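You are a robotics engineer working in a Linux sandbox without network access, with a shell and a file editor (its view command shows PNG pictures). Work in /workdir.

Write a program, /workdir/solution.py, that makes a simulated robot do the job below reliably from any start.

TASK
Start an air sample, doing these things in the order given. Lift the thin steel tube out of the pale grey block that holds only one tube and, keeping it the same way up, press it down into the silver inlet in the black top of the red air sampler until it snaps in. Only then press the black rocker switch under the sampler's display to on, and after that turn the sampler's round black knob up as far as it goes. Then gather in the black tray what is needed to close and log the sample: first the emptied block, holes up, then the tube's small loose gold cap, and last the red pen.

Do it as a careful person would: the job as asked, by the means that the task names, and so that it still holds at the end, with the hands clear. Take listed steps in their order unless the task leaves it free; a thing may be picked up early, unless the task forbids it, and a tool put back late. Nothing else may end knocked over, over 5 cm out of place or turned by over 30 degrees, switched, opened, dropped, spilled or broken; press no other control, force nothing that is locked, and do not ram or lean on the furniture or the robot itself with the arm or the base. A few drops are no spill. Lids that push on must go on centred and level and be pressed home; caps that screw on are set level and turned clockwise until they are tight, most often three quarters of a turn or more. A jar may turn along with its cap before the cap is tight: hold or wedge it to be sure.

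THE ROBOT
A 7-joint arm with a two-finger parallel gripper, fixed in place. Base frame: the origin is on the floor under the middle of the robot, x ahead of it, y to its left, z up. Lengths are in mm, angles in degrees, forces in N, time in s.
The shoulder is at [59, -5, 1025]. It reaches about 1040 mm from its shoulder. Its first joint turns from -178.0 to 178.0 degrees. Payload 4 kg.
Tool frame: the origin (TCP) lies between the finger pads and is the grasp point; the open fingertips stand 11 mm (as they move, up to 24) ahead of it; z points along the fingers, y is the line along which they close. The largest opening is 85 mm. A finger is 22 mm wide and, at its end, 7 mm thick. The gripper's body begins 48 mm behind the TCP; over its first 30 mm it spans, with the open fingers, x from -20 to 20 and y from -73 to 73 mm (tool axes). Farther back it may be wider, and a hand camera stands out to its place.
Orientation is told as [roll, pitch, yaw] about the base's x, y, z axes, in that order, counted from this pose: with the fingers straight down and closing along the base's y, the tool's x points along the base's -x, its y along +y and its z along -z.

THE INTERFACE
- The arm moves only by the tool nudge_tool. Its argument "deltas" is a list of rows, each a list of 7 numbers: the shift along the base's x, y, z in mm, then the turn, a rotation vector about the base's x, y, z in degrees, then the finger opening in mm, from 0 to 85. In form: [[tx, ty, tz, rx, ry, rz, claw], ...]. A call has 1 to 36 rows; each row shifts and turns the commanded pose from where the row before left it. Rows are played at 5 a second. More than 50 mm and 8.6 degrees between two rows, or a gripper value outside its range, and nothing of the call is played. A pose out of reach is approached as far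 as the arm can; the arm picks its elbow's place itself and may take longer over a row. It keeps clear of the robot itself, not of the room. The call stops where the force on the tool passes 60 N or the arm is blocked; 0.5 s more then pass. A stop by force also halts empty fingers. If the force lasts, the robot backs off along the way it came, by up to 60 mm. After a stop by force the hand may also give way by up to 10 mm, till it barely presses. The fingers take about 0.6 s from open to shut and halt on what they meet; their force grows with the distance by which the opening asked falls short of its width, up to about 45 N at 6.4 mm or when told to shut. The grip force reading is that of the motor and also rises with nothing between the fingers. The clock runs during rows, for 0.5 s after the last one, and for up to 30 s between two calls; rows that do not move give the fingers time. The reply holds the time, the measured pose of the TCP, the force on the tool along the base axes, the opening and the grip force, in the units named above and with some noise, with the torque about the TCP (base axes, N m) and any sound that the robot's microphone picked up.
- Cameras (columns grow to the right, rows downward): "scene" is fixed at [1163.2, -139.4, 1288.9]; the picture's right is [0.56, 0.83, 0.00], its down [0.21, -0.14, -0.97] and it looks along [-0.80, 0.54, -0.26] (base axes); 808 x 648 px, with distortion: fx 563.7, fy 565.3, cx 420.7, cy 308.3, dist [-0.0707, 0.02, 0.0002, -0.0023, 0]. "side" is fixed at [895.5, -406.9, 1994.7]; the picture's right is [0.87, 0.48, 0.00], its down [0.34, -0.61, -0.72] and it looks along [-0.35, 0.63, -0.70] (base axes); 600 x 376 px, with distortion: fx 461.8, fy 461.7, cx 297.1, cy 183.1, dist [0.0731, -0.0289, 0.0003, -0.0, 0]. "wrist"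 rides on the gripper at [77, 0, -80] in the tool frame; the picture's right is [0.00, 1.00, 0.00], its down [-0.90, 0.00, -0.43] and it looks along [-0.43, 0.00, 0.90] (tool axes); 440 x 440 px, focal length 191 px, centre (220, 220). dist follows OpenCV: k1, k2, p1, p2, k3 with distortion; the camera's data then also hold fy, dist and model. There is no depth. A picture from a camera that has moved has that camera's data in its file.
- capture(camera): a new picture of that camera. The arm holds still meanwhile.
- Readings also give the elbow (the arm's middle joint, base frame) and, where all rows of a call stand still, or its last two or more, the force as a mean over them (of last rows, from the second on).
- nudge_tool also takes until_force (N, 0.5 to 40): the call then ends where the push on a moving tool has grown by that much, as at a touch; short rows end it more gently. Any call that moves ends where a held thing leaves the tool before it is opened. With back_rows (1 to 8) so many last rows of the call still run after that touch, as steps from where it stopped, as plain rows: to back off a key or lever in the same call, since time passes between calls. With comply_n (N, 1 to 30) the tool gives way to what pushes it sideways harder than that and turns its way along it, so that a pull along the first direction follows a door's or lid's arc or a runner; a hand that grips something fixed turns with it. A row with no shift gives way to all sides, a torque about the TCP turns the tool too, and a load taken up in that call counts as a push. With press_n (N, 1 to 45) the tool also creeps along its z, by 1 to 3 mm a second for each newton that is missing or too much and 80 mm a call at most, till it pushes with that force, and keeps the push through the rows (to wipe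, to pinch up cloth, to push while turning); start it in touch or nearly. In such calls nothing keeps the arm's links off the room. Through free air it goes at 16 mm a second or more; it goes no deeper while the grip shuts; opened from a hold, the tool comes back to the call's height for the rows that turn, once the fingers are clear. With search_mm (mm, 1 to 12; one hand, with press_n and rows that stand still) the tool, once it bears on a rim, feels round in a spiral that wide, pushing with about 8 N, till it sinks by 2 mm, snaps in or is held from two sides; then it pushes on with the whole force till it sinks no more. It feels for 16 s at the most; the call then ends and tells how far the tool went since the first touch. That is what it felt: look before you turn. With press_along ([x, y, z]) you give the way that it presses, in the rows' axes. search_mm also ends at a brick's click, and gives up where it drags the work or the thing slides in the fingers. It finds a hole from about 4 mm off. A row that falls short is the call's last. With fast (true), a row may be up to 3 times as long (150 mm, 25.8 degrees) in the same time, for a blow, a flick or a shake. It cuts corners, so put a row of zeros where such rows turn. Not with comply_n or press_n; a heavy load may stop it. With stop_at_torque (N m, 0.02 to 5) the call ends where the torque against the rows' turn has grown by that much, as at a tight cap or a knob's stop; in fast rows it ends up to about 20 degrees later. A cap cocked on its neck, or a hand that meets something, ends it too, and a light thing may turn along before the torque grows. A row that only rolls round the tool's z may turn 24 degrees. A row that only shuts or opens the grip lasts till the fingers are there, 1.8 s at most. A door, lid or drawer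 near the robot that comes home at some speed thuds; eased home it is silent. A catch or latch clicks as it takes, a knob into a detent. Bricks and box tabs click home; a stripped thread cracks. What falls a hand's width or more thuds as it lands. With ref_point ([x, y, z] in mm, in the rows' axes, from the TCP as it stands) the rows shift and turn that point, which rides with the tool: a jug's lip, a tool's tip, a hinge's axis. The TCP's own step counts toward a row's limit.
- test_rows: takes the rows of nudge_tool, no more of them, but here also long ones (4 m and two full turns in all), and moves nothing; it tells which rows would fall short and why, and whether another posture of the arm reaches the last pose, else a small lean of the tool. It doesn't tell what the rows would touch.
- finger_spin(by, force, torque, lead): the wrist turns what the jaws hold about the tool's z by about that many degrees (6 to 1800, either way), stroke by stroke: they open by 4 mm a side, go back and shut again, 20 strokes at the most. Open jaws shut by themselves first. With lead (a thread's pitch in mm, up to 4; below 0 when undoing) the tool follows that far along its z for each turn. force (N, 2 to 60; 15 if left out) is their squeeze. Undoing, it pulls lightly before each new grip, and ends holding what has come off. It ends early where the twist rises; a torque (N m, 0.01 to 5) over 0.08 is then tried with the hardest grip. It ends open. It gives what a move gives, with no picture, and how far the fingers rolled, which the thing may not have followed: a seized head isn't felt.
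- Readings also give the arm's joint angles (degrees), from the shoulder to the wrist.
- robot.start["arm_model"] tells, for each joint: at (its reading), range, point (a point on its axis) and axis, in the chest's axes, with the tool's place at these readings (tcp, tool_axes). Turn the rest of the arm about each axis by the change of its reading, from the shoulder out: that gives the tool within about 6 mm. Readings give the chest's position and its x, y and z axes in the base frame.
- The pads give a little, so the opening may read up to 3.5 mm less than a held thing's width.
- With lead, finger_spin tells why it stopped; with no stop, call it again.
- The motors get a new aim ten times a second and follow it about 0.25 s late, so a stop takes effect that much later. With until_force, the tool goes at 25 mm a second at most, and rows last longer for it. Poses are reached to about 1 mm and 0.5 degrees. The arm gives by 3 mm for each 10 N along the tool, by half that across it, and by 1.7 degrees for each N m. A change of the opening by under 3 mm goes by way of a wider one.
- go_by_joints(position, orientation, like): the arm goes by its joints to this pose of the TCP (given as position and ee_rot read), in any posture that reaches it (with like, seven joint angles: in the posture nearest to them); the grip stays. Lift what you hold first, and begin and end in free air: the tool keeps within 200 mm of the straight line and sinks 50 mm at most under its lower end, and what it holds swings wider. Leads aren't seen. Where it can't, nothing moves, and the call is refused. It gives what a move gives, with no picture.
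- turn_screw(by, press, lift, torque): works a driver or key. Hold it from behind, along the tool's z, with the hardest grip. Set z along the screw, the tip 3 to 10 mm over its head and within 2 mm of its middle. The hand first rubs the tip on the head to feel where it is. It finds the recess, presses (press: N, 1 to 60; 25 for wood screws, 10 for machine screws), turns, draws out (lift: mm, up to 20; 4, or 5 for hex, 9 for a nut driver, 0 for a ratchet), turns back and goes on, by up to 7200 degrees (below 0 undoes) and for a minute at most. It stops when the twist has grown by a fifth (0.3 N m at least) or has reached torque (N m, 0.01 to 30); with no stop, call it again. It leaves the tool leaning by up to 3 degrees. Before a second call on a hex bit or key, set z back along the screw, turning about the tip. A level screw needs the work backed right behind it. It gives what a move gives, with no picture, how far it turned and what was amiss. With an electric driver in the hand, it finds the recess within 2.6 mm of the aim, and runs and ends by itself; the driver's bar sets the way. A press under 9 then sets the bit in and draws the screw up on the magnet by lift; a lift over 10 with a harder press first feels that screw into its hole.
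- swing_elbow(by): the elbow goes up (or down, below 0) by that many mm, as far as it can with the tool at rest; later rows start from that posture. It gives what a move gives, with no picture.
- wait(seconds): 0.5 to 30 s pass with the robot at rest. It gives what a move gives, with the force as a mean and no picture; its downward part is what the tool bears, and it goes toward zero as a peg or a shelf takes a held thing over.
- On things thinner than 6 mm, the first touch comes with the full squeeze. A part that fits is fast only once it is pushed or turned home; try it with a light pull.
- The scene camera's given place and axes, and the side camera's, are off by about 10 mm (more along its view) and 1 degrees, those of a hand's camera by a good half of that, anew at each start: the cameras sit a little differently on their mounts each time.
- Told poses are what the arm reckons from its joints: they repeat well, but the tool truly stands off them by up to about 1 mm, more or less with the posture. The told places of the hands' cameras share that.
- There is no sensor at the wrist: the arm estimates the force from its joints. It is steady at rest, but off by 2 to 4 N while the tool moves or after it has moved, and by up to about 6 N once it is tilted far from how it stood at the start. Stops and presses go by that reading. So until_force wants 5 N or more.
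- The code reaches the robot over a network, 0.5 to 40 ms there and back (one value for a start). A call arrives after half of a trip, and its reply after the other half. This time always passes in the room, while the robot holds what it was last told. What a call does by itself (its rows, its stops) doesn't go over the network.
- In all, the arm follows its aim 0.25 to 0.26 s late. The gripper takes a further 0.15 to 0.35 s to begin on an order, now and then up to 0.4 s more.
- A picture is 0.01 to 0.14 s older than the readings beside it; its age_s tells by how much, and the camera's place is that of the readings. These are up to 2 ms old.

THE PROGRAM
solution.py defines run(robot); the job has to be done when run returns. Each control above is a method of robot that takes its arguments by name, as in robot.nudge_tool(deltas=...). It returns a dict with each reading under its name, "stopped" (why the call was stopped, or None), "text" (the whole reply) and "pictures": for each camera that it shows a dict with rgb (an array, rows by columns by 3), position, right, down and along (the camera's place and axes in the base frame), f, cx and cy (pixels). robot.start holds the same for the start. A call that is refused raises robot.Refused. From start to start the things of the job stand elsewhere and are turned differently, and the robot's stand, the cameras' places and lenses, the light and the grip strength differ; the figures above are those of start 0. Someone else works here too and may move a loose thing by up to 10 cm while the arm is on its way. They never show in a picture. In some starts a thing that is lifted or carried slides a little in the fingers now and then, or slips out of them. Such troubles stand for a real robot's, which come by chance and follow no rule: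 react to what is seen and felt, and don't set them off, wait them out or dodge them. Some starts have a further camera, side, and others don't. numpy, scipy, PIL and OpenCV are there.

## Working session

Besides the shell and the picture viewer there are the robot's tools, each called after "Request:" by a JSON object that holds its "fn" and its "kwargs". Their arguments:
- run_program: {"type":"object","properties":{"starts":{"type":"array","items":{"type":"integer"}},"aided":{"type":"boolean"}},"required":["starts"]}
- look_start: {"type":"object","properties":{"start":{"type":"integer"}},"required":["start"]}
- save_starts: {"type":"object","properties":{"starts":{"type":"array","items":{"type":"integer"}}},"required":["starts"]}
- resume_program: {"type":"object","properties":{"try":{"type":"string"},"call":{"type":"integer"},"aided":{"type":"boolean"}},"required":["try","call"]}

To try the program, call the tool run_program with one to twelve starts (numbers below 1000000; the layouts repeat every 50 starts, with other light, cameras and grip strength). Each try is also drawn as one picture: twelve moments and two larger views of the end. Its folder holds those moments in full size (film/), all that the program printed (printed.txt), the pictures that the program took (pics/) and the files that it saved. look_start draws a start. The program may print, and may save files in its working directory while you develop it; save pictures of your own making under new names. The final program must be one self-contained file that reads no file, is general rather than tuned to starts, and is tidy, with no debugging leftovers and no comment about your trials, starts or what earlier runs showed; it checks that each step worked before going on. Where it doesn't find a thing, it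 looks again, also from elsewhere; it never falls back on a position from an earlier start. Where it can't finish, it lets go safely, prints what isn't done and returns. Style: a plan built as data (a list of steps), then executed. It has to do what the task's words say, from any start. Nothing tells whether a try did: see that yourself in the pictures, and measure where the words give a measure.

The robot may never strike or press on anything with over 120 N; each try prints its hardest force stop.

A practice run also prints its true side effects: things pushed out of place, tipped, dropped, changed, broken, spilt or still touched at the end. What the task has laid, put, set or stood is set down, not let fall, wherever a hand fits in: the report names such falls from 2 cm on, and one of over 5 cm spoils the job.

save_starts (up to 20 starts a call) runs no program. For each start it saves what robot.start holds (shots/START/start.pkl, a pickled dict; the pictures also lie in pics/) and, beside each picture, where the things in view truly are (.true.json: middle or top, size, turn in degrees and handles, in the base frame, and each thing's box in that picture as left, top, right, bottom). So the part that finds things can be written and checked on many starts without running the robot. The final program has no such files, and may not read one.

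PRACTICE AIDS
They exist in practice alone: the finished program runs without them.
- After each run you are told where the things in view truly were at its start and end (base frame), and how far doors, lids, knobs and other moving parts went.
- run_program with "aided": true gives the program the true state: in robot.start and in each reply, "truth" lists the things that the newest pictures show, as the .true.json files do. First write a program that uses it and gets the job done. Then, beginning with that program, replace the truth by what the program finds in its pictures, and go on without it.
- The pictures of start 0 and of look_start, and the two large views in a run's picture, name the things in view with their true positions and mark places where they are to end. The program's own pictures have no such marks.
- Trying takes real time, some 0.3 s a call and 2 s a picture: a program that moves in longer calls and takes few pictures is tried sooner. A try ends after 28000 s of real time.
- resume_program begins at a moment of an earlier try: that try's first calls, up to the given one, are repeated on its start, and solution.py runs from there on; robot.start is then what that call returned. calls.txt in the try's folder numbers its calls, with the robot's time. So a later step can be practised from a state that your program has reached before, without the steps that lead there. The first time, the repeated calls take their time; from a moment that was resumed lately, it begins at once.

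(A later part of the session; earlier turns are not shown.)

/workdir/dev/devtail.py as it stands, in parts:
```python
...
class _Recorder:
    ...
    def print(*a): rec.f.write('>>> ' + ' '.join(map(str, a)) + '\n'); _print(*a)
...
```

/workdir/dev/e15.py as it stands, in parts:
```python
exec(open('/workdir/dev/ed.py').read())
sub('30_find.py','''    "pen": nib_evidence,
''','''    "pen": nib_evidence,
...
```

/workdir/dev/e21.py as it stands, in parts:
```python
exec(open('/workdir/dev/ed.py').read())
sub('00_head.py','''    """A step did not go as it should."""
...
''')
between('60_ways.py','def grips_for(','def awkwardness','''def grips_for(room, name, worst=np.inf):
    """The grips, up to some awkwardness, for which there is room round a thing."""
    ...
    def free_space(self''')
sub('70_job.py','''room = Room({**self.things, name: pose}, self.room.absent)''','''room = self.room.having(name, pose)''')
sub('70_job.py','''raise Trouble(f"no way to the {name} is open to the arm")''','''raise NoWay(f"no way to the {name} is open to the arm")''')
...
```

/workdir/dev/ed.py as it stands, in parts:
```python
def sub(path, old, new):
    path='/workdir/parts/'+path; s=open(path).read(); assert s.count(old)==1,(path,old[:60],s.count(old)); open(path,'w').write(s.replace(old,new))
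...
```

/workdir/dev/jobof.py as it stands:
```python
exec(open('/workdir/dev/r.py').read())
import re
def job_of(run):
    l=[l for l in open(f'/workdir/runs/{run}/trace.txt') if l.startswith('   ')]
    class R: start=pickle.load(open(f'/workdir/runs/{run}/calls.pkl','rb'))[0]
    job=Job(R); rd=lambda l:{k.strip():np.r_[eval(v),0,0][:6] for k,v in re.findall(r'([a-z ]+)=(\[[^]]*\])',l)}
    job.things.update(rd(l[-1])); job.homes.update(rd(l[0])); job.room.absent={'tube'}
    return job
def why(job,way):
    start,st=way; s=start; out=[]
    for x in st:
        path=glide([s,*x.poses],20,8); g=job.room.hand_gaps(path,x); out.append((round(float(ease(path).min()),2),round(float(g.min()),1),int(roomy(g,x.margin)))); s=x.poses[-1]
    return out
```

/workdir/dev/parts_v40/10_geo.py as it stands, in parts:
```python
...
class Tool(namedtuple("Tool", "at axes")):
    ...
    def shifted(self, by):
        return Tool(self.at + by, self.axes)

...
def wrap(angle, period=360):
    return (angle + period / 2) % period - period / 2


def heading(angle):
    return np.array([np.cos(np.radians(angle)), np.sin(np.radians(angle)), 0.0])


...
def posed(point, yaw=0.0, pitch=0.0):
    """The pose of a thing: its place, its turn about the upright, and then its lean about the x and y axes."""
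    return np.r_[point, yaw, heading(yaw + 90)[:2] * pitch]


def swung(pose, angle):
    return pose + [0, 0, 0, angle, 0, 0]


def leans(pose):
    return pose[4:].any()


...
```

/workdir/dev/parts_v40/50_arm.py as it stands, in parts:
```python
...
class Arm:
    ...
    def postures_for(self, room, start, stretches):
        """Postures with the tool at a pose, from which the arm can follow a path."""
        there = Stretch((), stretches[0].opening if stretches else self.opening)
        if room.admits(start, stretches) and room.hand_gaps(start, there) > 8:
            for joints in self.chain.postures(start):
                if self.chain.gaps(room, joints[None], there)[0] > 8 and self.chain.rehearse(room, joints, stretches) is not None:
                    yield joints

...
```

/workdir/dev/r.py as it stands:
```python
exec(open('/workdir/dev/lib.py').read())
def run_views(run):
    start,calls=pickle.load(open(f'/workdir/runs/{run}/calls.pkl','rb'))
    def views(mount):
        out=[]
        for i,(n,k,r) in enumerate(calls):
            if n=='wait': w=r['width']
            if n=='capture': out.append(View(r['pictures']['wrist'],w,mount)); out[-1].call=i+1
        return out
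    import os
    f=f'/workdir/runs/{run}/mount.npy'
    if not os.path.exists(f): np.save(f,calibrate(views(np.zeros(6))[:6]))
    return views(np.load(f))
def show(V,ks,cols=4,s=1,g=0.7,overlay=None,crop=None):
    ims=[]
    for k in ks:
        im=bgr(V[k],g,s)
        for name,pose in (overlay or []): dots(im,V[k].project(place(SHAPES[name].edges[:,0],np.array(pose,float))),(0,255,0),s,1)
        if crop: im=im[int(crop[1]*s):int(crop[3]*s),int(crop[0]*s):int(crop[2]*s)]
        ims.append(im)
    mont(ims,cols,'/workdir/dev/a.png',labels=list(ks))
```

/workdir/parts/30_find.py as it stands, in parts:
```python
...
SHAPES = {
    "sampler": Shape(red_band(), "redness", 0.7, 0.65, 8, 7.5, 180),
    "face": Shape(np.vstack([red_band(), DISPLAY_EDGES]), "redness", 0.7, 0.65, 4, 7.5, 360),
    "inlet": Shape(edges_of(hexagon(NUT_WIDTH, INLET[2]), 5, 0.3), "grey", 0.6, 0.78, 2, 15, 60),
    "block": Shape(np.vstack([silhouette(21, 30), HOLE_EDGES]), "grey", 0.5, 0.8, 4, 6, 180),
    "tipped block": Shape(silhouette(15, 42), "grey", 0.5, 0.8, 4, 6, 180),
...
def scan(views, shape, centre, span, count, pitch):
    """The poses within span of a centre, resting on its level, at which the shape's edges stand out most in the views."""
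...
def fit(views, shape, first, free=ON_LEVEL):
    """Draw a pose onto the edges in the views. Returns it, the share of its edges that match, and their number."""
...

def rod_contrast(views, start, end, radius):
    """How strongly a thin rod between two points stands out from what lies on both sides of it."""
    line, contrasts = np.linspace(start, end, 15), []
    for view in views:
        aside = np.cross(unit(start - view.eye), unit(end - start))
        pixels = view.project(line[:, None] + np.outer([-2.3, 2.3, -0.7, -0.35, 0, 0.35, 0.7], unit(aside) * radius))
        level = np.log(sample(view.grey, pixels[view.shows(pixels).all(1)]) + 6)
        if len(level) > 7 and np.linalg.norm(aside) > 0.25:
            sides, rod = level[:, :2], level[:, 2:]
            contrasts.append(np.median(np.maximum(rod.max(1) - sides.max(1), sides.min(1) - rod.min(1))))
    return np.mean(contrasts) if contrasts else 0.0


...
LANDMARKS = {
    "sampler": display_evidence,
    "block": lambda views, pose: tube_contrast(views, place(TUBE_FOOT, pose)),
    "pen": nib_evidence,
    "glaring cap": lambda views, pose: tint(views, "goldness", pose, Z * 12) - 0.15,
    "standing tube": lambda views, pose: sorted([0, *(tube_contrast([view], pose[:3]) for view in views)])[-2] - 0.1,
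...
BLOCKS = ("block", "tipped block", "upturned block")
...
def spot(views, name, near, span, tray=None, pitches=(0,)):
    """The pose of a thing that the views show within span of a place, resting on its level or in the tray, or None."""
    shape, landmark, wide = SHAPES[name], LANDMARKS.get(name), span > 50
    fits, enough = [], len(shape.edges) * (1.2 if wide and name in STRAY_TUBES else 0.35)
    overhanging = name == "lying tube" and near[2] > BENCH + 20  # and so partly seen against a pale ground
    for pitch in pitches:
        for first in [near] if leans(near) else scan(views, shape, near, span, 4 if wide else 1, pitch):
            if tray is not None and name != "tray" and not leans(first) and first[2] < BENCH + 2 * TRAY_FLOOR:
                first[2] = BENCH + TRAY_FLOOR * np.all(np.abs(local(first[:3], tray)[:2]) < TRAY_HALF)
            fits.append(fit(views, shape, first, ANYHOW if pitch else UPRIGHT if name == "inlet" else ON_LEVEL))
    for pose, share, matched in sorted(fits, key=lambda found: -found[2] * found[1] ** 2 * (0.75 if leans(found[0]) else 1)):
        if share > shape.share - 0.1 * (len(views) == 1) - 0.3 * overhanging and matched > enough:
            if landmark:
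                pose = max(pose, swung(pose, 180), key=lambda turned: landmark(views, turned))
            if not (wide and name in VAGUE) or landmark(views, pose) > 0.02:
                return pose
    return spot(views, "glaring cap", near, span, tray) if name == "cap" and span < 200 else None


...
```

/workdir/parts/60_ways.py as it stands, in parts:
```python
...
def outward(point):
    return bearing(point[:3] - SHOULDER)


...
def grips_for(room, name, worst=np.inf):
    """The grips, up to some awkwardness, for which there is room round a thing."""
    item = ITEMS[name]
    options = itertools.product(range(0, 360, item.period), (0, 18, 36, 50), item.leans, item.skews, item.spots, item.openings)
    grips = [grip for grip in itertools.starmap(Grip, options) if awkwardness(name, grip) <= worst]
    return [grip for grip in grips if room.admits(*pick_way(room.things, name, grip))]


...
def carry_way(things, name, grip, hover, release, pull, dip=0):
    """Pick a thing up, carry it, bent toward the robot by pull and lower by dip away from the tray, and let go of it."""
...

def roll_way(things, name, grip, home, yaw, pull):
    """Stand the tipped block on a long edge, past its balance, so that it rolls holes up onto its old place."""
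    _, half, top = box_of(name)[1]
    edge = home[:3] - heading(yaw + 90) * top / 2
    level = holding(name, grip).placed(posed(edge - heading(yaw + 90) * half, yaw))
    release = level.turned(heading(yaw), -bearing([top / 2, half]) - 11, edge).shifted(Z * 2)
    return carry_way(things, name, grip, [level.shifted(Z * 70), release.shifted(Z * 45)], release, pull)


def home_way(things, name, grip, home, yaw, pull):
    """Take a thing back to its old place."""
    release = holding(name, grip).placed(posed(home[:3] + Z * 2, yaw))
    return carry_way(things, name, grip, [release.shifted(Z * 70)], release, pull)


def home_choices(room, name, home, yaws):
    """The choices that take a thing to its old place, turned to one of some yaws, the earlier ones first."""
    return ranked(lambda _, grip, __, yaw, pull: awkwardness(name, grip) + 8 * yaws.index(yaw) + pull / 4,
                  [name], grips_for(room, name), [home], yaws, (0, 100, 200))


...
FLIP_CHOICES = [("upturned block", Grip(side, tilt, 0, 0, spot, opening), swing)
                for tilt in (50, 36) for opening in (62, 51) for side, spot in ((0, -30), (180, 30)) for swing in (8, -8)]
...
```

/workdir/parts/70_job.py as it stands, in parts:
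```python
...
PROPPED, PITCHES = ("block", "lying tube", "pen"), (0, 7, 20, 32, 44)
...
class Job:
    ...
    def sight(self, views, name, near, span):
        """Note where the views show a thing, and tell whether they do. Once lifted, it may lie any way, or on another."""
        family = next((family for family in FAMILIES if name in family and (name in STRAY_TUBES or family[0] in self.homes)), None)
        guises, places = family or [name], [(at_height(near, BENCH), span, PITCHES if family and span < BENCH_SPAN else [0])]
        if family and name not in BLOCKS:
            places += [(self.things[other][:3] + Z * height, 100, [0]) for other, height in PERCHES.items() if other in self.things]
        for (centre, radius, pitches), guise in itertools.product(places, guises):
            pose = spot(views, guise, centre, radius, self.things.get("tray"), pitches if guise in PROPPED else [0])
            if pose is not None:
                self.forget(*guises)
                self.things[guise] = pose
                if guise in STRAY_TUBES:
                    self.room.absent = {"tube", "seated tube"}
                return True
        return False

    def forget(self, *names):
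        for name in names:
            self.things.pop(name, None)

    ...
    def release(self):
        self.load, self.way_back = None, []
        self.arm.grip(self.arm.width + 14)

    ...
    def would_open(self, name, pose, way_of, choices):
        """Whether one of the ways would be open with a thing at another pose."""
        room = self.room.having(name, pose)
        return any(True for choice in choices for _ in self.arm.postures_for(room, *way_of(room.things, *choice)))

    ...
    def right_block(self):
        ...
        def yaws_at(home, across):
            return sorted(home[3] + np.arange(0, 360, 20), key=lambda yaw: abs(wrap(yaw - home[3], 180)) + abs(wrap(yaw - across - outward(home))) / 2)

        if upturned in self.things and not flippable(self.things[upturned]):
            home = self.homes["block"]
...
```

```bash
cd /workdir && cat runs/042_start26/printed.txt | head -40; grep "^   " runs/042_start26/trace.txt | tail -3; cat dev/devtail.py
```

```text
after the flip on purpose: ['upturned block']
left [('upturned block', [657.0, 114.0, 856.0, 243.0, 0.0, 0.0])]
put the block in the tray: the upturned block had to be drawn clear
put the block in the tray: the way is no longer open
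put the block in the tray: the upturned block had to be drawn clear
put the block in the tray: the upturned block had to be drawn clear
put the block in the tray: the upturned block had to be drawn clear
put the block in the tray: the upturned block had to be drawn clear
put the block in the tray: the upturned block had to be drawn clear
put the block in the tray: the upturned block had to be drawn clear
put the block in the tray: the upturned block had to be drawn clear
put the block in the tray: the upturned block had to be drawn clear
put the block in the tray: the upturned block had to be drawn clear
put the block in the tray: the upturned block had to be drawn clear
Not done: put the block in the tray
         0.        ,   0.        ]), np.float64(63.51098726944258), 200)
   sampler=[405.4, 567.0, 852.5, 227.7, 0.0, -0.0] tray=[654.0, 113.0, 852.0, 43.5, 0.0, 0.0] cap=[263.0, 445.0, 852.0, 5.2, 0.0, 0.0] pen=[287.9, 330.6, 852.0, 253.8, 0.0, 0.0] upturned block=[657.0, 113.9, 856.0, 243.5, 0.0, 0.0]
   sampler=[405.4, 567.0, 852.5, 227.7, 0.0, -0.0] tray=[654.0, 113.0, 852.0, 43.5, 0.0, 0.0] cap=[263.0, 445.0, 852.0, 5.2, 0.0, 0.0] pen=[287.9, 330.6, 852.0, 253.8, 0.0, 0.0] upturned block=[694.8, 132.1, 856.0, 242.4, 0.0, 0.0]


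# ---- development only
import pickle, time as _time, traceback
_run = run
class _Recorder:
    def __init__(s, robot):
        s.r = robot; s.start = robot.start; s.Refused = robot.Refused; s.calls = []; s.f = open('trace.txt', 'w'); s.pics = 0
    def __getattr__(s, name):
        def call(**k):
            try: rep = getattr(s.r, name)(**k)
            except s.Refused as e:
                s.calls.append((name, k, str(e))); s.f.write(f'{len(s.calls)} {name} REFUSED {e}\n'); raise
            s.calls.append((name, k, dict(rep)))
            if name == 'capture': s.f.write(f'{len(s.calls)} picture {s.pics}\n'); s.pics += 1
            elif name == 'test_rows':
                if 'fall short' in rep['text']: s.f.write(f'{len(s.calls)} test_rows {rep["text"][:200]!r}\n')
            elif name != 'wait':
                h = [l for l in rep['text'].splitlines() if l.startswith('heard')]
                s.f.write(f'{len(s.calls)} {name[:5]} {len(k.get("deltas", []))} t={rep["t"]} p={rep["position"]} F={rep["ft_force"]} T={rep["torque"]} w={rep["width"]} q={np.round(rep["joint angles"]).astype(int).tolist()} {h or ""} {(rep["stopped"] or "")[:110]}\n')
            return rep
        return call
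def run(robot):
    rec = _Recorder(robot)
    global print, perform, note
    def note(*a): rec.f.write('... ' + ' '.join(str(round(x, 2)) if isinstance(x, float) else str(x) for x in a) + '\n')
    _print, _perform, _approach = print, perform, Job.approach
    def print(*a): rec.f.write('>>> ' + ' '.join(map(str, a)) + '\n'); _print(*a)
    def perform(job, step):
        rec.f.write(f'== {step.title}\n'); ok = _perform(job, step)
        rec.f.write('   ' + ' '.join(f'{k}={np.round(v, 1).tolist()}' for k, v in job.things.items() if k != 'robot') + '\n'); return ok
    def approach(job, name, way_of, choices):
        c = _approach(job, name, way_of, choices); rec.f.write(f'-- {way_of.__name__} {c}\n'); return c
    Job.approach = approach
    try: _run(rec)
    except Exception: print(traceback.format_exc()[-900:])
    finally:
        rec.f.close(); pickle.dump((dict(rec.start), rec.calls), open('calls.pkl', 'wb')); print, perform, Job.approach = _print, _perform, _approach
```

```bash
cd /workdir && grep -n -E "picture|>>>|^--|^==" runs/042_start0/trace.txt | cut -c1-110 | sed -n 1,200p | awk '{printf "%s | ", $0} END {print ""}' | sed -E 's/[0-9]+:[0-9]+ picture /p/g' | cut -c1-3000
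```

```text
1:== find the things | p0 | p1 | p2 | p3 | p4 | p5 | 23:== press the tube into the inlet | p6 | p7 | 41:-- tube_way (70, 0, 0, 0.5, 0) | p8 | p9 | 53:== upturn | 56:-- flip_way ('upturned block', Grip(side=180, tilt=50, lean=0, skew=0, spot=30, opening=62), 8) | p10 | p11 | 72:>>> after the flip on purpose: ['upturned block'] | 75:-- home_way ('upturned block', Grip(side=0, tilt=0, lean=0, skew=0, spot=0, opening=62), array([473.7837291 | p12 | p13 | p14 | p15 | 92:>>> left [('tipped block', [474.0, 396.0, 852.0, 144.0, 0.0, 0.0])] | 94:== put the block in the tray | 98:-- roll_way ('tipped block', Grip(side=0, tilt=18, lean=0, skew=0, spot=0, opening=50), array([307.47776887 | p16 | 101:>>> put the block in the tray: the tipped block is not where it was | p17 | p18 | 113:-- roll_way ('tipped block', Grip(side=0, tilt=18, lean=0, skew=0, spot=0, opening=50), array([307.4777688 | p19 | 116:>>> put the block in the tray: the tipped block is not where it was | p20 | p21 | 126:-- roll_way ('tipped block', Grip(side=0, tilt=0, lean=0, skew=0, spot=-25, opening=50), array([307.477768 | p22 | 129:>>> put the block in the tray: the tipped block is not where it was | p23 | p24 | 140:-- roll_way ('tipped block', Grip(side=0, tilt=18, lean=0, skew=0, spot=0, opening=50), array([307.4777688 | p25 | 143:>>> put the block in the tray: the tipped block is not where it was | p26 | p27 | 155:-- roll_way ('tipped block', Grip(side=0, tilt=18, lean=0, skew=0, spot=0, opening=50), array([307.4777688 | p28 | 158:>>> put the block in the tray: the tipped block is not where it was | p29 | p30 | 168:-- roll_way ('tipped block', Grip(side=0, tilt=0, lean=0, skew=0, spot=-25, opening=50), array([307.477768 | p31 | 171:>>> put the block in the tray: the tipped block is not where it was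 | p32 | p33 | 182:-- roll_way ('tipped block', Grip(side=0, tilt=18, lean=0, skew=0, spot=0, opening=50), array([307.4777688 | p34 | 185:>>> put the block in the tray: the tipped block is not where it was | p35 | p36 | 195:-- home_way ('upturned block', Grip(side=0, tilt=18, lean=0, skew=0, spot=0, opening=62), array([307.47776 | p37 | p38 | p39 | p40 | p41 | 220:-- flip_way ('upturned block', Grip(side=0, tilt=50, lean=0, skew=0, spot=-30, opening=62), 8) | p42 | p43 | p44 | p45 | 244:-- gather_way ('block', Grip(side=180, tilt=0, lean=0, skew=0, spot=0, opening=62), (0, 32, 0), 180, 0, 44 | p46 | p47 | 248:>>> put the block in the tray: the block is not where it was | p48 | p49 | 260:-- gather_way ('block', Grip(side=180, tilt=0, lean=0, skew=0, spot=0, opening=62), (0, 32, 0), 180, 0, 44 | p50 | p51 | p52 | 273:>>> The job is done. | 
```

```bash
cd /workdir && cat > dev/t36.py <<'EOF'
exec(open('/workdir/dev/jobof.py').read())
V=run_views('042_start0')
near=posed([474,396,852.])
for ks in ([12,13],[12,13,14],[13,14,15],[17,18],[20,21],[23,24],[26,27],[35,36]):
    vs=[V[k] for k in ks]; out=[]
    for g in BLOCKS:
        sh=SHAPES[g]
        best=max((fit(vs,sh,f) for f in scan(vs,sh,near,160,4,0)),key=lambda f:f[2]*f[1]**2)
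        p=best[0]; lm=LANDMARKS[g]
        out.append(f"{g[:4]} {np.round(p[:4]).tolist()} s={best[1]:.2f} m={best[2]} lm={max(lm(vs,p),lm(vs,swung(p,180))):.2f}")
    print(ks,' | '.join(out))
show(V,[12,13,14,15,16,17,18,19],cols=4)
EOF
python dev/t36.py
```

```text
[12, 13] bloc [334.0, 363.0, 852.0, 33.0] s=0.38 m=5 lm=0.00 | tipp [576.0, 509.0, 852.0, 147.0] s=0.40 m=2 lm=0.00 | uptu [630.0, 411.0, 852.0, 110.0] s=0.40 m=2 lm=-0.00
[12, 13, 14] bloc [474.0, 394.0, 852.0, 144.0] s=0.45 m=20 lm=0.00 | tipp [477.0, 393.0, 852.0, 145.0] s=0.89 m=16 lm=0.03 | uptu [474.0, 394.0, 852.0, 144.0] s=1.00 m=20 lm=0.10
[13, 14, 15] bloc [474.0, 394.0, 852.0, 144.0] s=0.44 m=37 lm=0.02 | tipp [474.0, 396.0, 852.0, 144.0] s=0.88 m=30 lm=0.06 | uptu [474.0, 394.0, 852.0, 144.0] s=1.00 m=37 lm=0.21
[17, 18] bloc [473.0, 394.0, 852.0, 144.0] s=0.45 m=39 lm=0.00 | tipp [473.0, 396.0, 852.0, 144.0] s=0.88 m=30 lm=0.07 | uptu [473.0, 394.0, 852.0, 144.0] s=1.00 m=39 lm=0.21
[20, 21] bloc [474.0, 394.0, 852.0, 144.0] s=0.45 m=39 lm=0.02 | tipp [473.0, 396.0, 852.0, 144.0] s=0.88 m=30 lm=0.07 | uptu [474.0, 394.0, 852.0, 144.0] s=1.00 m=39 lm=0.21
[23, 24] bloc [473.0, 394.0, 852.0, 144.0] s=0.45 m=39 lm=0.01 | tipp [473.0, 396.0, 852.0, 144.0] s=0.89 m=32 lm=0.06 | uptu [473.0, 394.0, 852.0, 144.0] s=1.00 m=39 lm=0.21
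[26, 27] bloc [473.0, 394.0, 852.0, 144.0] s=0.45 m=39 lm=0.02 | tipp [473.0, 396.0, 852.0, 144.0] s=0.85 m=29 lm=0.06 | uptu [473.0, 394.0, 852.0, 144.0] s=1.00 m=39 lm=0.21
[35, 36] bloc [473.0, 394.0, 852.0, 144.0] s=0.45 m=39 lm=0.00 | tipp [473.0, 396.0, 852.0, 144.0] s=0.76 m=26 lm=0.07 | uptu [473.0, 394.0, 852.0, 144.0] s=1.00 m=39 lm=0.21
```

```bash
cd /workdir && cat > dev/t37.py <<'EOF'
exec(open('/workdir/dev/jobof.py').read())
import time
job=job_of('042_start26')
name='upturned block'
job.things[name]=posed([657.0, 113.9, 856.0],243.5)
home=job.homes['block']; print(job.homes)
fl=[y for y in home[3]+np.arange(0,360,20) if job.would_open(name,posed(home[:3],y),flip_way,FLIP_CHOICES)]
print(np.round(fl), outward(home))
gs=grips_for(job.room,name); print(gs)
t=time.time()
for c in home_choices(job.room,name,home,fl)[:40]:
    w=home_way(job.things,*c)
    print(c[1],round(c[3]),c[4],why(job,w), any(True for _ in job.arm.postures_for(job.room,*w)))
EOF
python dev/t37.py 2>&1 | cut -c1-260
```

```text
{'sampler': array([405.9, 566.8, 852. , 227.7,   0. ,   0. ]), 'tray': array([654. , 113. , 852. ,  43.5,   0. ,   0. ]), 'block': array([222.4, 603.3, 852. ,  58.7,   0. ,   0. ]), 'cap': array([263. , 445. , 852. ,   5.2,   0. ,   0. ]), 'pen': array([287.9,
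[ 59.  79. 199. 219. 239. 259. 379. 399.] 74.93389595744786
[Grip(side=0, tilt=0, lean=0, skew=0, spot=0, opening=62), Grip(side=0, tilt=0, lean=0, skew=0, spot=0, opening=51), Grip(side=0, tilt=0, lean=0, skew=0, spot=25, opening=62), Grip(side=0, tilt=0, lean=0, skew=0, spot=25, opening=51), Grip(side=0, tilt=0, lean
Grip(side=0, tilt=0, lean=0, skew=0, spot=0, opening=62) 59 0 [(0.73, 10.0, 1), (0.89, 12.0, 1), (0.72, -73.0, 0), (0.72, 4.0, 1), (0.52, 12.4, 1)] False
Grip(side=180, tilt=0, lean=0, skew=0, spot=0, opening=62) 59 0 [(0.73, 10.0, 1), (0.89, 12.0, 1), (0.72, -47.5, 0), (0.72, 4.0, 1), (0.52, 12.4, 1)] False
Grip(side=0, tilt=0, lean=0, skew=0, spot=0, opening=62) 79 0 [(0.73, 10.0, 1), (0.89, 12.0, 1), (0.72, -53.0, 0), (0.72, 4.0, 1), (0.52, 12.4, 1)] False
Grip(side=180, tilt=0, lean=0, skew=0, spot=0, opening=62) 79 0 [(0.73, 10.0, 1), (0.89, 12.0, 1), (0.72, -53.0, 0), (0.72, 4.0, 1), (0.52, 12.4, 1)] False
Grip(side=0, tilt=0, lean=0, skew=0, spot=0, opening=62) 199 0 [(0.73, 10.0, 1), (0.89, 12.0, 1), (0.72, -46.0, 0), (0.72, 4.0, 1), (0.52, 12.4, 1)] False
Grip(side=180, tilt=0, lean=0, skew=0, spot=0, opening=62) 199 0 [(0.73, 10.0, 1), (0.89, 12.0, 1), (0.72, -71.5, 0), (0.72, -7.4, 0), (0.52, -7.4, 1)] False
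Grip(side=180, tilt=18, lean=0, skew=0, spot=0, opening=62) 59 0 [(1.0, 10.0, 1), (1.0, 12.0, 1), (-0.46, -87.1, 0), (-0.46, 4.0, 1), (-0.91, 12.3, 1)] False
Grip(side=0, tilt=0, lean=0, skew=0, spot=0, opening=51) 59 0 [(0.73, 4.5, 1), (0.89, 12.0, 1), (0.72, -73.0, 0), (0.72, 4.0, 1), (0.52, 12.4, 1)] False
Grip(side=180, tilt=0, lean=0, skew=0, spot=0, opening=51) 59 0 [(0.73, 4.5, 1), (0.89, 12.0, 1), (0.72, -47.5, 0), (0.72, 4.0, 1), (0.52, 12.4, 1)] False
Grip(side=0, tilt=0, lean=0, skew=0, spot=25, opening=62) 59 0 [(0.9, 10.0, 1), (1.0, 12.0, 1), (0.43, -72.6, 0), (0.43, 4.0, 1), (0.25, 12.3, 1)] False
Grip(side=0, tilt=0, lean=0, skew=0, spot=-25, opening=62) 59 0 [(0.56, 10.0, 1), (0.72, 12.0, 1), (0.72, -64.6, 0), (0.99, 4.0, 1), (0.8, 12.4, 1)] False
Grip(side=180, tilt=0, lean=0, skew=0, spot=25, opening=62) 59 0 [(0.9, 10.0, 1), (1.0, 12.0, 1), (0.43, -58.5, 0), (0.43, 4.0, 1), (0.25, 12.3, 1)] False
Grip(side=180, tilt=0, lean=0, skew=0, spot=-25, opening=62) 59 0 [(0.56, 10.0, 1), (0.72, 12.0, 1), (0.72, -37.4, 0), (0.99, 4.0, 1), (0.8, 12.4, 1)] False
Grip(side=0, tilt=0, lean=0, skew=0, spot=0, opening=62) 219 0 [(0.73, 10.0, 1), (0.89, 12.0, 1), (0.72, -45.9, 0), (0.72, 4.0, 1), (0.52, 12.4, 1)] False
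Grip(side=180, tilt=0, lean=0, skew=0, spot=0, opening=62) 219 0 [(0.73, 10.0, 1), (0.89, 12.0, 1), (0.72, -73.2, 0), (0.72, 4.0, 1), (0.52, 12.4, 1)] False
Grip(side=0, tilt=0, lean=0, skew=0, spot=0, opening=62) 59 100 [(0.73, 10.0, 1), (0.89, 12.0, 1), (0.72, -61.0, 0), (0.72, 4.0, 1), (0.52, 12.4, 1)] False
Grip(side=180, tilt=0, lean=0, skew=0, spot=0, opening=62) 59 100 [(0.73, 10.0, 1), (0.89, 12.0, 1), (0.72, -28.1, 0), (0.72, 4.0, 1), (0.52, 12.4, 1)] False
Grip(side=180, tilt=18, lean=0, skew=0, spot=0, opening=62) 79 0 [(1.0, 10.0, 1), (1.0, 12.0, 1), (-0.48, -55.0, 0), (-0.48, 4.0, 1), (-0.96, 8.9, 1)] False
Grip(side=0, tilt=0, lean=0, skew=0, spot=0, opening=51) 79 0 [(0.73, 4.5, 1), (0.89, 12.0, 1), (0.72, -53.0, 0), (0.72, 4.0, 1), (0.52, 12.4, 1)] False
Grip(side=180, tilt=0, lean=0, skew=0, spot=0, opening=51) 79 0 [(0.73, 4.5, 1), (0.89, 12.0, 1), (0.72, -53.0, 0), (0.72, 4.0, 1), (0.52, 12.4, 1)] False
Grip(side=0, tilt=0, lean=0, skew=0, spot=25, opening=62) 79 0 [(0.9, 10.0, 1), (1.0, 12.0, 1), (0.42, -61.9, 0), (0.42, 4.0, 1), (0.24, 12.4, 1)] False
Grip(side=0, tilt=0, lean=0, skew=0, spot=-25, opening=62) 79 0 [(0.56, 10.0, 1), (0.72, 12.0, 1), (0.72, -43.7, 0), (1.0, 4.0, 1), (0.81, 12.4, 1)] False
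Grip(side=180, tilt=0, lean=0, skew=0, spot=25, opening=62) 79 0 [(0.9, 10.0, 1), (1.0, 12.0, 1), (0.42, -61.9, 0), (0.42, 4.0, 1), (0.24, 12.4, 1)] False
Grip(side=180, tilt=0, lean=0, skew=0, spot=-25, opening=62) 79 0 [(0.56, 10.0, 1), (0.72, 12.0, 1), (0.72, -43.7, 0), (1.0, 4.0, 1), (0.81, 12.4, 1)] False
Grip(side=0, tilt=0, lean=0, skew=0, spot=0, opening=62) 239 0 [(0.73, 10.0, 1), (0.89, 12.0, 1), (0.72, -46.1, 0), (0.72, 4.0, 1), (0.52, 12.4, 1)] False
Grip(side=180, tilt=0, lean=0, skew=0, spot=0, opening=62) 239 0 [(0.73, 10.0, 1), (0.89, 12.0, 1), (0.72, -70.6, 0), (0.72, 4.0, 1), (0.52, 12.4, 1)] False
Grip(side=0, tilt=0, lean=0, skew=0, spot=0, opening=62) 79 100 [(0.73, 10.0, 1), (0.89, 12.0, 1), (0.72, -35.2, 0), (0.72, 4.0, 1), (0.52, 12.4, 1)] False
Grip(side=180, tilt=0, lean=0, skew=0, spot=0, opening=62) 79 100 [(0.73, 10.0, 1), (0.89, 12.0, 1), (0.72, -35.2, 0), (0.72, 4.0, 1), (0.52, 12.4, 1)] False
Grip(side=180, tilt=18, lean=0, skew=0, spot=0, opening=62) 199 0 [(1.0, 10.0, 1), (1.0, 12.0, 1), (1.0, -55.4, 0), (1.0, 4.0, 1), (1.0, 12.3, 1)] False
Grip(side=180, tilt=36, lean=0, skew=0, spot=0, opening=62) 59 0 [(1.0, 10.0, 1), (1.0, 12.0, 1), (-1.29, -111.3, 0), (-1.29, -19.8, 0), (-2.12, -70.1, 0)] False
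Grip(side=0, tilt=0, lean=0, skew=0, spot=0, opening=51) 199 0 [(0.73, 4.5, 1), (0.89, 12.0, 1), (0.72, -46.0, 0), (0.72, 4.0, 1), (0.52, 12.4, 1)] False
Grip(side=180, tilt=0, lean=0, skew=0, spot=0, opening=51) 199 0 [(0.73, 4.5, 1), (0.89, 12.0, 1), (0.72, -71.5, 0), (0.72, -7.4, 0), (0.52, -7.4, 1)] False
Grip(side=0, tilt=0, lean=0, skew=0, spot=25, opening=62) 199 0 [(0.9, 10.0, 1), (1.0, 12.0, 1), (0.87, -25.7, 0), (0.87, 4.0, 1), (0.68, 12.4, 1)] False
Grip(side=0, tilt=0, lean=0, skew=0, spot=-25, opening=62) 199 0 [(0.56, 10.0, 1), (0.72, 12.0, 1), (0.55, -66.8, 0), (0.55, 4.0, 1), (0.36, 12.4, 1)] False
Grip(side=180, tilt=0, lean=0, skew=0, spot=25, opening=62) 199 0 [(0.9, 10.0, 1), (1.0, 12.0, 1), (0.87, -64.2, 0), (0.87, 4.0, 1), (0.68, 12.4, 1)] False
Grip(side=180, tilt=0, lean=0, skew=0, spot=-25, opening=62) 199 0 [(0.56, 10.0, 1), (0.72, 12.0, 1), (0.55, -73.3, 0), (0.55, -11.8, 0), (0.36, -11.8, 1)] False
Grip(side=0, tilt=0, lean=0, skew=0, spot=0, opening=62) 259 0 [(0.73, 10.0, 1), (0.89, 12.0, 1), (0.72, -45.3, 0), (0.72, 4.0, 1), (0.52, 12.4, 1)] False
Grip(side=180, tilt=0, lean=0, skew=0, spot=0, opening=62) 259 0 [(0.73, 10.0, 1), (0.89, 12.0, 1), (0.72, -73.0, 0), (0.72, 4.0, 1), (0.52, 12.4, 1)] False
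Grip(side=180, tilt=18, lean=0, skew=0, spot=0, opening=51) 59 0 [(1.0, 4.5, 1), (1.0, 12.0, 1), (-0.46, -87.1, 0), (-0.46, 4.0, 1), (-0.91, 12.3, 1)] False
Grip(side=0, tilt=0, lean=0, skew=0, spot=0, opening=62) 199 100 [(0.73, 10.0, 1), (0.89, 12.0, 1), (0.72, -27.1, 0), (0.72, 4.0, 1), (0.52, 12.4, 1)] False
```

```bash
cd /workdir && cat > dev/e22.py <<'EOF'
exec(open('/workdir/dev/ed.py').read())
sub('60_ways.py','''    return carry_way(things, name, grip, [level.shifted(Z * 70), release.shifted(Z * 45)], release, pull)''',
'''    return carry_way(things, name, grip, [*from_robot(level.shifted(Z * 70), pull), release.shifted(Z * 45)], release, pull)''')
sub('60_ways.py','''    return carry_way(things, name, grip, [release.shifted(Z * 70)], release, pull)


def home_choices''','''    return carry_way(things, name, grip, from_robot(release.shifted(Z * 70), pull), release, pull)


def home_choices''')
sub('60_ways.py','''def roll_way(''','''def from_robot(tool, distance):
    """The poses that lead to one from the robot's side."""
    return [tool.shifted(-heading(outward(tool.at)) * distance), tool]


def roll_way(''')
sub('70_job.py','''        for (centre, radius, pitches), guise in itertools.product(places, guises):
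            pose = spot(views, guise, centre, radius, self.things.get("tray"), pitches if guise in PROPPED else [0])
            if pose is not None:
                self.forget(*guises)
                self.things[guise] = pose
''','''        for centre, radius, pitches in places:
            poses = {guise: spot(views, guise, centre, radius, self.things.get("tray"), pitches if guise in PROPPED else [0])
                     for guise in guises}
            merits = {guise: merit(*fit(views, SHAPES[guise], pose)) for guise, pose in poses.items() if pose is not None}
            if merits:
                guise = max(merits, key=merits.get)
                self.forget(*guises)
                self.things[guise] = poses[guise]
''')
sub('30_find.py','''    for pose, share, matched in sorted(fits, key=lambda found: -found[2] * found[1] ** 2 * (0.75 if leans(found[0]) else 1)):''',
'''    for pose, share, matched in sorted(fits, key=lambda found: -merit(*found)):''')
sub('30_find.py','''def rod_contrast(''','''def merit(pose, share, matched):
    """How well a fit tells where a thing is; a level pose is the likelier."""
    return matched * share ** 2 * (0.75 if leans(pose) else 1)


def rod_contrast(''')
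sub('70_job.py','''            return sorted(home[3] + np.arange(0, 360, 20), key=lambda yaw: abs(wrap(yaw - home[3], 180)) + abs(wrap(yaw - across - outward(home))) / 2)
''','''            return sorted(home[3] + np.arange(0, 360, 20),
                          key=lambda yaw: abs(wrap(yaw - home[3], 180)) + abs(wrap(yaw - across - outward(home))) / 2)
''')
EOF
cat dev/ed.py; python dev/e22.py && ./build.sh && cat > dev/t37.py <<'EOF'
exec(open('/workdir/dev/jobof.py').read())
import time
job=job_of('042_start26')
name='upturned block'
job.things[name]=posed([657.0, 113.9, 856.0],243.5)
home=job.homes['block']
fl=[y for y in home[3]+np.arange(0,360,20) if job.would_open(name,posed(home[:3],y),flip_way,FLIP_CHOICES)]
t=time.time()
for i,c in enumerate(home_choices(job.room,name,home,fl)):
    w=home_way(job.things,*c)
    if any(True for _ in job.arm.postures_for(job.room,*w)): print(i,c[1],round(c[3]),c[4],why(job,w),time.time()-t); break
EOF
python dev/t37.py 2>&1 | cut -c1-260
```

```text
def sub(path, old, new):
    path='/workdir/parts/'+path; s=open(path).read(); assert s.count(old)==1,(path,old[:60],s.count(old)); open(path,'w').write(s.replace(old,new))
def between(path, a, b, new):
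    path='/workdir/parts/'+path; s=open(path).read(); i=s.index(a); j=s.index(b,i+1) if b else len(s); open(path,'w').write(s[:i]+new+s[j:])
1754 solution.py
16 Grip(side=180, tilt=0, lean=0, skew=0, spot=0, opening=62) 59 100 [(0.73, 10.0, 1), (0.89, 12.0, 1), (0.72, 16.6, 1), (0.72, 4.0, 1), (0.52, 12.4, 1)] 0.3287830352783203
```

```bash
cd /workdir && cat dev/x9.py >> solution.py
```

```text
(no output)
```

Request:
{"fn": "run_program", "kwargs": {"starts": [0,12,26,7,19,33], "aided": true}}

```text
start 0: the program ran to its end; ended at 318 s after 171 calls; force stops 0; side effects: sampler knob was not taken as far as it goes; picture: runs/043_start0/film.png
truly, at the start (base frame, mm): air sampler middle [541.0, 667.0, 1025.0], turned -21.0 degrees; sampler switch middle [461.0, 600.0, 1026.0], turned to -11.0 degrees (shut -11.0, open 11.0); flow knob middle [544.0, 565.0, 1026.0], turned to -0.0 degrees (shut 0.0, open 180.0); tube block middle [307.0, 624.0, 867.0], turned -103.0 degrees; black tray top [587.0, 211.0, 854.0], turned -56.0 degrees; tube cap middle [297.0, 481.0, 858.0], turned -45.0 degrees; pen middle [364.0, 320.0, 857.0], turned 51.0 degrees; black tray middle [587.0, 211.0, 877.0], turned -56.0 degrees
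truly, at the end (base frame, mm): air sampler middle [541.0, 667.0, 1025.0], turned -21.0 degrees; sampler switch middle [461.0, 600.0, 1026.0], turned to -11.0 degrees (shut -11.0, open 11.0); flow knob middle [544.0, 565.0, 1026.0], turned to 0.0 degrees (shut 0.0, open 180.0); tube block middle [564.0, 194.0, 871.0], turned -56.0 degrees; black tray top [587.0, 211.0, 854.0], turned -56.0 degrees; tube cap middle [297.0, 481.0, 858.0], turned -45.0 degrees; pen middle [364.0, 320.0, 857.0], turned 51.0 degrees; black tray middle [587.0, 211.0, 877.0], turned -56.0 degrees; petri dish middle [658.0, 389.0, 859.0], turned -45.0 degrees; lab balance tare button middle [913.0, 305.0, 913.0], slid to -0.0 (shut 0.0, open 2.0); ink pad middle [742.0, 558.0, 860.0], turned -45.0 degrees; beaker of silica gel middle [969.0, 134.0, 899.0], turned -45.0 degrees
truly, parts that move: sampler switch turns from -11 (shut) to 11 (open) degrees: -11 at the start, -11 to -11 on the way, -11 at the end; flow knob turns from 0 (shut) to 180 (open) degrees: -0 at the start, -0 to -0 on the way, 0 at the end; lab balance tare button slides from 0 (shut) to 2 (open) mm: -0 at the start, -0 to -0 on the way, -0 at the end; lab balance side door slides from 0 (shut) to 108 (open) mm: 0 at the start, 0 to 0 on the way, 0 at the end
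after the flip on purpose: ['upturned block']
not moved stopped in row 11: the held thing left the tool; the commanded pose is now the measured one
left [('upturned block', [309.0, 635.0, 852.0, 84.0, 0.0, 0.0])]
put the block in the tray: the upturned block is not where it was
The job is done.

start 12: the program ran to its end; ended at 374 s after 185 calls; force stops 0; side effects: sampler knob was not taken as far as it goes; picture: runs/043_start12/film.png
truly, at the start (base frame, mm): air sampler middle [478.0, 572.0, 1025.0], turned 19.0 degrees; sampler switch middle [460.0, 470.0, 1026.0], turned to -11.0 degrees (shut -11.0, open 11.0); flow knob middle [546.0, 496.0, 1026.0], turned to -0.0 degrees (shut 0.0, open 180.0); tube block middle [99.0, 607.0, 867.0], turned -104.0 degrees; black tray top [571.0, 141.0, 854.0], turned -58.0 degrees; tube cap middle [262.0, 445.0, 858.0], turned -45.0 degrees; pen middle [339.0, 334.0, 857.0], turned -172.0 degrees; black tray middle [571.0, 141.0, 877.0], turned -58.0 degrees
truly, at the end (base frame, mm): air sampler middle [478.0, 572.0, 1025.0], turned 19.0 degrees; sampler switch middle [460.0, 470.0, 1026.0], turned to -11.0 degrees (shut -11.0, open 11.0); flow knob middle [546.0, 496.0, 1026.0], turned to 0.0 degrees (shut 0.0, open 180.0); tube block middle [545.0, 125.0, 871.0], turned 122.0 degrees; black tray top [571.0, 141.0, 854.0], turned -58.0 degrees; pen middle [339.0, 334.0, 857.0], turned -172.0 degrees; black tray middle [571.0, 141.0, 877.0], turned -58.0 degrees; petri dish middle [622.0, 354.0, 859.0], turned -45.0 degrees; lab balance tare button middle [878.0, 270.0, 913.0], slid to -0.0 (shut 0.0, open 2.0); beaker of silica gel middle [933.0, 99.0, 899.0], turned -45.0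 degrees; ink pad middle [707.0, 523.0, 860.0], turned -45.0 degrees
truly, parts that move: sampler switch turns from -11 (shut) to 11 (open) degrees: -11 at the start, -11 to -11 on the way, -11 at the end; flow knob turns from 0 (shut) to 180 (open) degrees: -0 at the start, -0 to -0 on the way, 0 at the end; lab balance tare button slides from 0 (shut) to 2 (open) mm: -0 at the start, -0 to -0 on the way, -0 at the end
after the flip on purpose: ['upturned block']
left [('upturned block', [568.0, 143.0, 856.0, 322.0, 0.0, 0.0])]
The job is done.

start 26: the program ran to its end; ended at 324 s after 163 calls; force stops 0; side effects: sampler knob was not taken as far as it goes; picture: runs/043_start26/film.png
truly, at the start (base frame, mm): air sampler middle [416.0, 557.0, 1025.0], turned -132.0 degrees; sampler switch middle [382.0, 655.0, 1026.0], turned to -11.0 degrees (shut -11.0, open 11.0); flow knob middle [319.0, 590.0, 1026.0], turned to -0.0 degrees (shut 0.0, open 180.0); tube block middle [221.0, 603.0, 867.0], turned 59.0 degrees; black tray top [653.0, 114.0, 854.0], turned -136.0 degrees; tube cap middle [262.0, 445.0, 858.0], turned -45.0 degrees; pen middle [280.0, 311.0, 857.0], turned -106.0 degrees; black tray middle [653.0, 114.0, 877.0], turned -136.0 degrees
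truly, at the end (base frame, mm): air sampler middle [416.0, 557.0, 1025.0], turned -132.0 degrees; sampler switch middle [382.0, 655.0, 1026.0], turned to -11.0 degrees (shut -11.0, open 11.0); flow knob middle [319.0, 590.0, 1026.0], turned to 0.0 degrees (shut 0.0, open 180.0); tube block middle [698.0, 153.0, 871.0], turned -46.0 degrees; black tray top [653.0, 114.0, 854.0], turned -137.0 degrees; tube cap middle [262.0, 445.0, 858.0], turned -45.0 degrees; pen middle [280.0, 311.0, 857.0], turned -106.0 degrees; black tray middle [653.0, 114.0, 877.0], turned -137.0 degrees; petri dish middle [622.0, 354.0, 859.0], turned -45.0 degrees; lab balance tare button middle [878.0, 270.0, 913.0], slid to -0.0 (shut 0.0, open 2.0); safety drawer middle [628.0, 140.0, 719.0], slid to 0.0 (shut 0.0, open 360.0); beaker of silica gel middle [933.0, 99.0, 899.0], turned -45.0 degrees; balance pan middle [920.0, 397.0, 945.0], turned -45.0 degrees; lab balance side door middle [991.0, 325.0, 1044.0], slid to 0.0 (shut 0.0, open 108.0); ink pad middle [707.0, 523.0, 860.0], turned -45.0 degrees; lab balance middle [902.0, 378.0, 1007.0], turned -45.0 degrees
truly, parts that move: sampler switch turns from -11 (shut) to 11 (open) degrees: -11 at the start, -11 to -11 on the way, -11 at the end; flow knob turns from 0 (shut) to 180 (open) degrees: -0 at the start, -0 to -0 on the way, 0 at the end; record drawer slides from 0 (shut) to 360 (open) mm: 0 at the start, 0 to 0 on the way, 0 at the end; lab balance tare button slides from 0 (shut) to 2 (open) mm: -0 at the start, -0 to -0 on the way, -0 at the end; safety drawer slides from 0 (shut) to 360 (open) mm: 0 at the start, 0 to 0 on the way, 0 at the end; lab balance side door slides from 0 (shut) to 108 (open) mm: 0 at the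 start, 0 to 0 on the way, 0 at the end
after the flip on purpose: ['upturned block']
not moved the upturned block had to be drawn clear
left [('upturned block', [230.0, 633.0, 852.0, 61.0, 0.0, 0.0])]
The job is done.

start 7: the program ran to its end; ended at 376 s after 180 calls; force stops 0; side effects: sampler knob was not taken as far as it goes; picture: runs/043_start7/film.png
truly, at the start (base frame, mm): air sampler middle [512.0, 617.0, 1025.0], turned -81.0 degrees; sampler switch middle [414.0, 652.0, 1026.0], turned to -11.0 degrees (shut -11.0, open 11.0); flow knob middle [426.0, 563.0, 1026.0], turned to -0.0 degrees (shut 0.0, open 180.0); tube block middle [232.0, 602.0, 867.0], turned -58.0 degrees; black tray top [607.0, 79.0, 854.0], turned 146.0 degrees; tube cap middle [262.0, 445.0, 858.0], turned -45.0 degrees; pen middle [350.0, 412.0, 857.0], turned -177.0 degrees; black tray middle [607.0, 79.0, 877.0], turned 146.0 degrees
truly, at the end (base frame, mm): air sampler middle [512.0, 617.0, 1025.0], turned -81.0 degrees; sampler switch middle [414.0, 652.0, 1026.0], turned to -11.0 degrees (shut -11.0, open 11.0); flow knob middle [426.0, 563.0, 1026.0], turned to 0.0 degrees (shut 0.0, open 180.0); tube block middle [589.0, 52.0, 871.0], turned 146.0 degrees; black tray top [607.0, 79.0, 854.0], turned 146.0 degrees; tube cap middle [262.0, 445.0, 858.0], turned -45.0 degrees; pen middle [350.0, 412.0, 857.0], turned -177.0 degrees; black tray middle [607.0, 79.0, 877.0], turned 146.0 degrees; safety drawer middle [628.0, 140.0, 719.0], slid to 0.0 (shut 0.0, open 360.0); petri dish middle [622.0, 354.0, 859.0], turned -45.0 degrees; beaker of silica gel middle [933.0, 99.0, 899.0], turned -45.0 degrees; lab balance tare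 button middle [878.0, 270.0, 913.0], slid to -0.0 (shut 0.0, open 2.0); spare beaker middle [1011.0, 21.0, 899.0], turned -45.0 degrees
truly, parts that move: sampler switch turns from -11 (shut) to 11 (open) degrees: -11 at the start, -11 to -11 on the way, -11 at the end; flow knob turns from 0 (shut) to 180 (open) degrees: -0 at the start, -0 to -0 on the way, 0 at the end; record drawer slides from 0 (shut) to 360 (open) mm: 0 at the start, 0 to 0 on the way, 0 at the end; lab balance tare button slides from 0 (shut) to 2 (open) mm: -0 at the start, -0 to -0 on the way, -0 at the end; safety drawer slides from 0 (shut) to 360 (open) mm: 0 at the start, 0 to 0 on the way, 0 at the end; lab balance side door slides from 0 (shut) to 108 (open) mm: 0 at the start, 0 to 0 on the way, 0 at the end; cloth drawer slides from 0 (shut) to 360 (open) mm: 0 at the start, 0 to 0 on the way, 0 at the end
after the flip on purpose: ['upturned block']
left [('upturned block', [606.0, 79.0, 856.0, 166.0, 0.0, 0.0])]
The job is done.

start 19: the program ran to its end; ended at 253 s after 121 calls; force stops 0; side effects: tube block tipped; sampler knob was not taken as far as it goes; picture: runs/043_start19/film.png
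truly, at the start (base frame, mm): air sampler middle [339.0, 631.0, 1025.0], turned 62.0 degrees; sampler switch middle [395.0, 544.0, 1026.0], turned to -11.0 degrees (shut -11.0, open 11.0); flow knob middle [440.0, 621.0, 1026.0], turned to -0.0 degrees (shut 0.0, open 180.0); tube block middle [69.0, 566.0, 867.0], turned -109.0 degrees; black tray top [482.0, 120.0, 854.0], turned -65.0 degrees; tube cap middle [191.0, 445.0, 858.0], turned -45.0 degrees; pen middle [346.0, 298.0, 857.0], turned 86.0 degrees; black tray middle [482.0, 120.0, 877.0], turned -65.0 degrees; beaker of silica gel middle [863.0, 99.0, 899.0], turned -45.0 degrees; petri dish middle [552.0, 354.0, 859.0], turned -45.0 degrees
truly, at the end (base frame, mm): air sampler middle [339.0, 631.0, 1025.0], turned 62.0 degrees; sampler switch middle [395.0, 544.0, 1026.0], turned to -11.0 degrees (shut -11.0, open 11.0); flow knob middle [440.0, 621.0, 1026.0], turned to 0.0 degrees (shut 0.0, open 180.0); tube block middle [188.0, 580.0, 867.0], turned -50.0 degrees; black tray top [482.0, 120.0, 854.0], turned -65.0 degrees; tube cap middle [191.0, 445.0, 858.0], turned -45.0 degrees; pen middle [346.0, 298.0, 857.0], turned 86.0 degrees; sorbent tube middle [352.0, 624.0, 1246.0], turned -132.0 degrees
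truly, parts that move: sampler switch turns from -11 (shut) to 11 (open) degrees: -11 at the start, -11 to -11 on the way, -11 at the end; flow knob turns from 0 (shut) to 180 (open) degrees: -0 at the start, -0 to -0 on the way, 0 at the end; lab balance tare button slides from 0 (shut) to 2 (open) mm: -0 at the start, -0 to -0 on the way, -0 at the end; lab balance side door slides from 0 (shut) to 108 (open) mm: 0 at the start, 0 to 0 on the way, 0 at the end
upturn: stopped in row 29: the held thing left the tool; the commanded pose is now the measured one
Traceback (most recent call last):
  File "solution.py", line 1751, in run
    try: _run(rec)
         ~~~~^^^^^
  File "solution.py", line 1713, in run
    if not perform(job, step):
           ~~~~~~~^^^^^^^^^^^
  File "solution.py", line 1746, in perform
    rec.f.write(f'== {step.title}\n'); ok = _perform(job, step)
                                            ~~~~~~~~^^^^^^^^^^^
  File "solution.py", line 1697, in perform
    step.action(job, *step.arguments)
    ~~~~~~~~~~~^^^^^^^^^^^^^^^^^^^^^^
  File "solution.py", line 1759, in _upturn
    name = "upturned block"; home = job.homes["block"] = job.things["block"]
                                                         ~~~~~~~~~~^^^^^^^^^
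KeyError: 'block'

start 33: the program ran to its end; ended at 402 s after 203 calls; force stops 0; side effects: sampler knob was not taken as far as it goes; picture: runs/043_start33/film.png
truly, at the start (base frame, mm): air sampler middle [377.0, 609.0, 1025.0], turned 79.0 degrees; sampler switch middle [458.0, 543.0, 1026.0], turned to -11.0 degrees (shut -11.0, open 11.0); flow knob middle [477.0, 631.0, 1026.0], turned to -0.0 degrees (shut 0.0, open 180.0); tube block middle [37.0, 699.0, 867.0], turned 61.0 degrees; black tray top [479.0, 167.0, 854.0], turned 123.0 degrees; tube cap middle [226.0, 481.0, 858.0], turned -45.0 degrees; pen middle [262.0, 375.0, 857.0], turned 162.0 degrees; black tray middle [479.0, 167.0, 877.0], turned 123.0 degrees
truly, at the end (base frame, mm): air sampler middle [377.0, 609.0, 1025.0], turned 79.0 degrees; sampler switch middle [458.0, 543.0, 1026.0], turned to -11.0 degrees (shut -11.0, open 11.0); flow knob middle [477.0, 631.0, 1026.0], turned to 0.0 degrees (shut 0.0, open 180.0); tube block middle [453.0, 150.0, 871.0], turned 122.0 degrees; black tray top [479.0, 167.0, 854.0], turned 123.0 degrees; pen middle [262.0, 375.0, 857.0], turned 162.0 degrees; black tray middle [479.0, 167.0, 877.0], turned 123.0 degrees; petri dish middle [587.0, 389.0, 859.0], turned -45.0 degrees; lab balance tare button middle [842.0, 305.0, 913.0], slid to -0.0 (shut 0.0, open 2.0); beaker of silica gel middle [898.0, 134.0, 899.0], turned -45.0 degrees
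truly, parts that move: sampler switch turns from -11 (shut) to 11 (open) degrees: -11 at the start, -11 to -11 on the way, -11 at the end; flow knob turns from 0 (shut) to 180 (open) degrees: -0 at the start, -0 to -0 on the way, 0 at the end; lab balance tare button slides from 0 (shut) to 2 (open) mm: -0 at the start, -0 to -0 on the way, -0 at the end
after the flip on purpose: ['upturned block']
left [('upturned block', [480.0, 166.0, 856.0, 142.0, 0.0, 0.0])]
The job is done.
```

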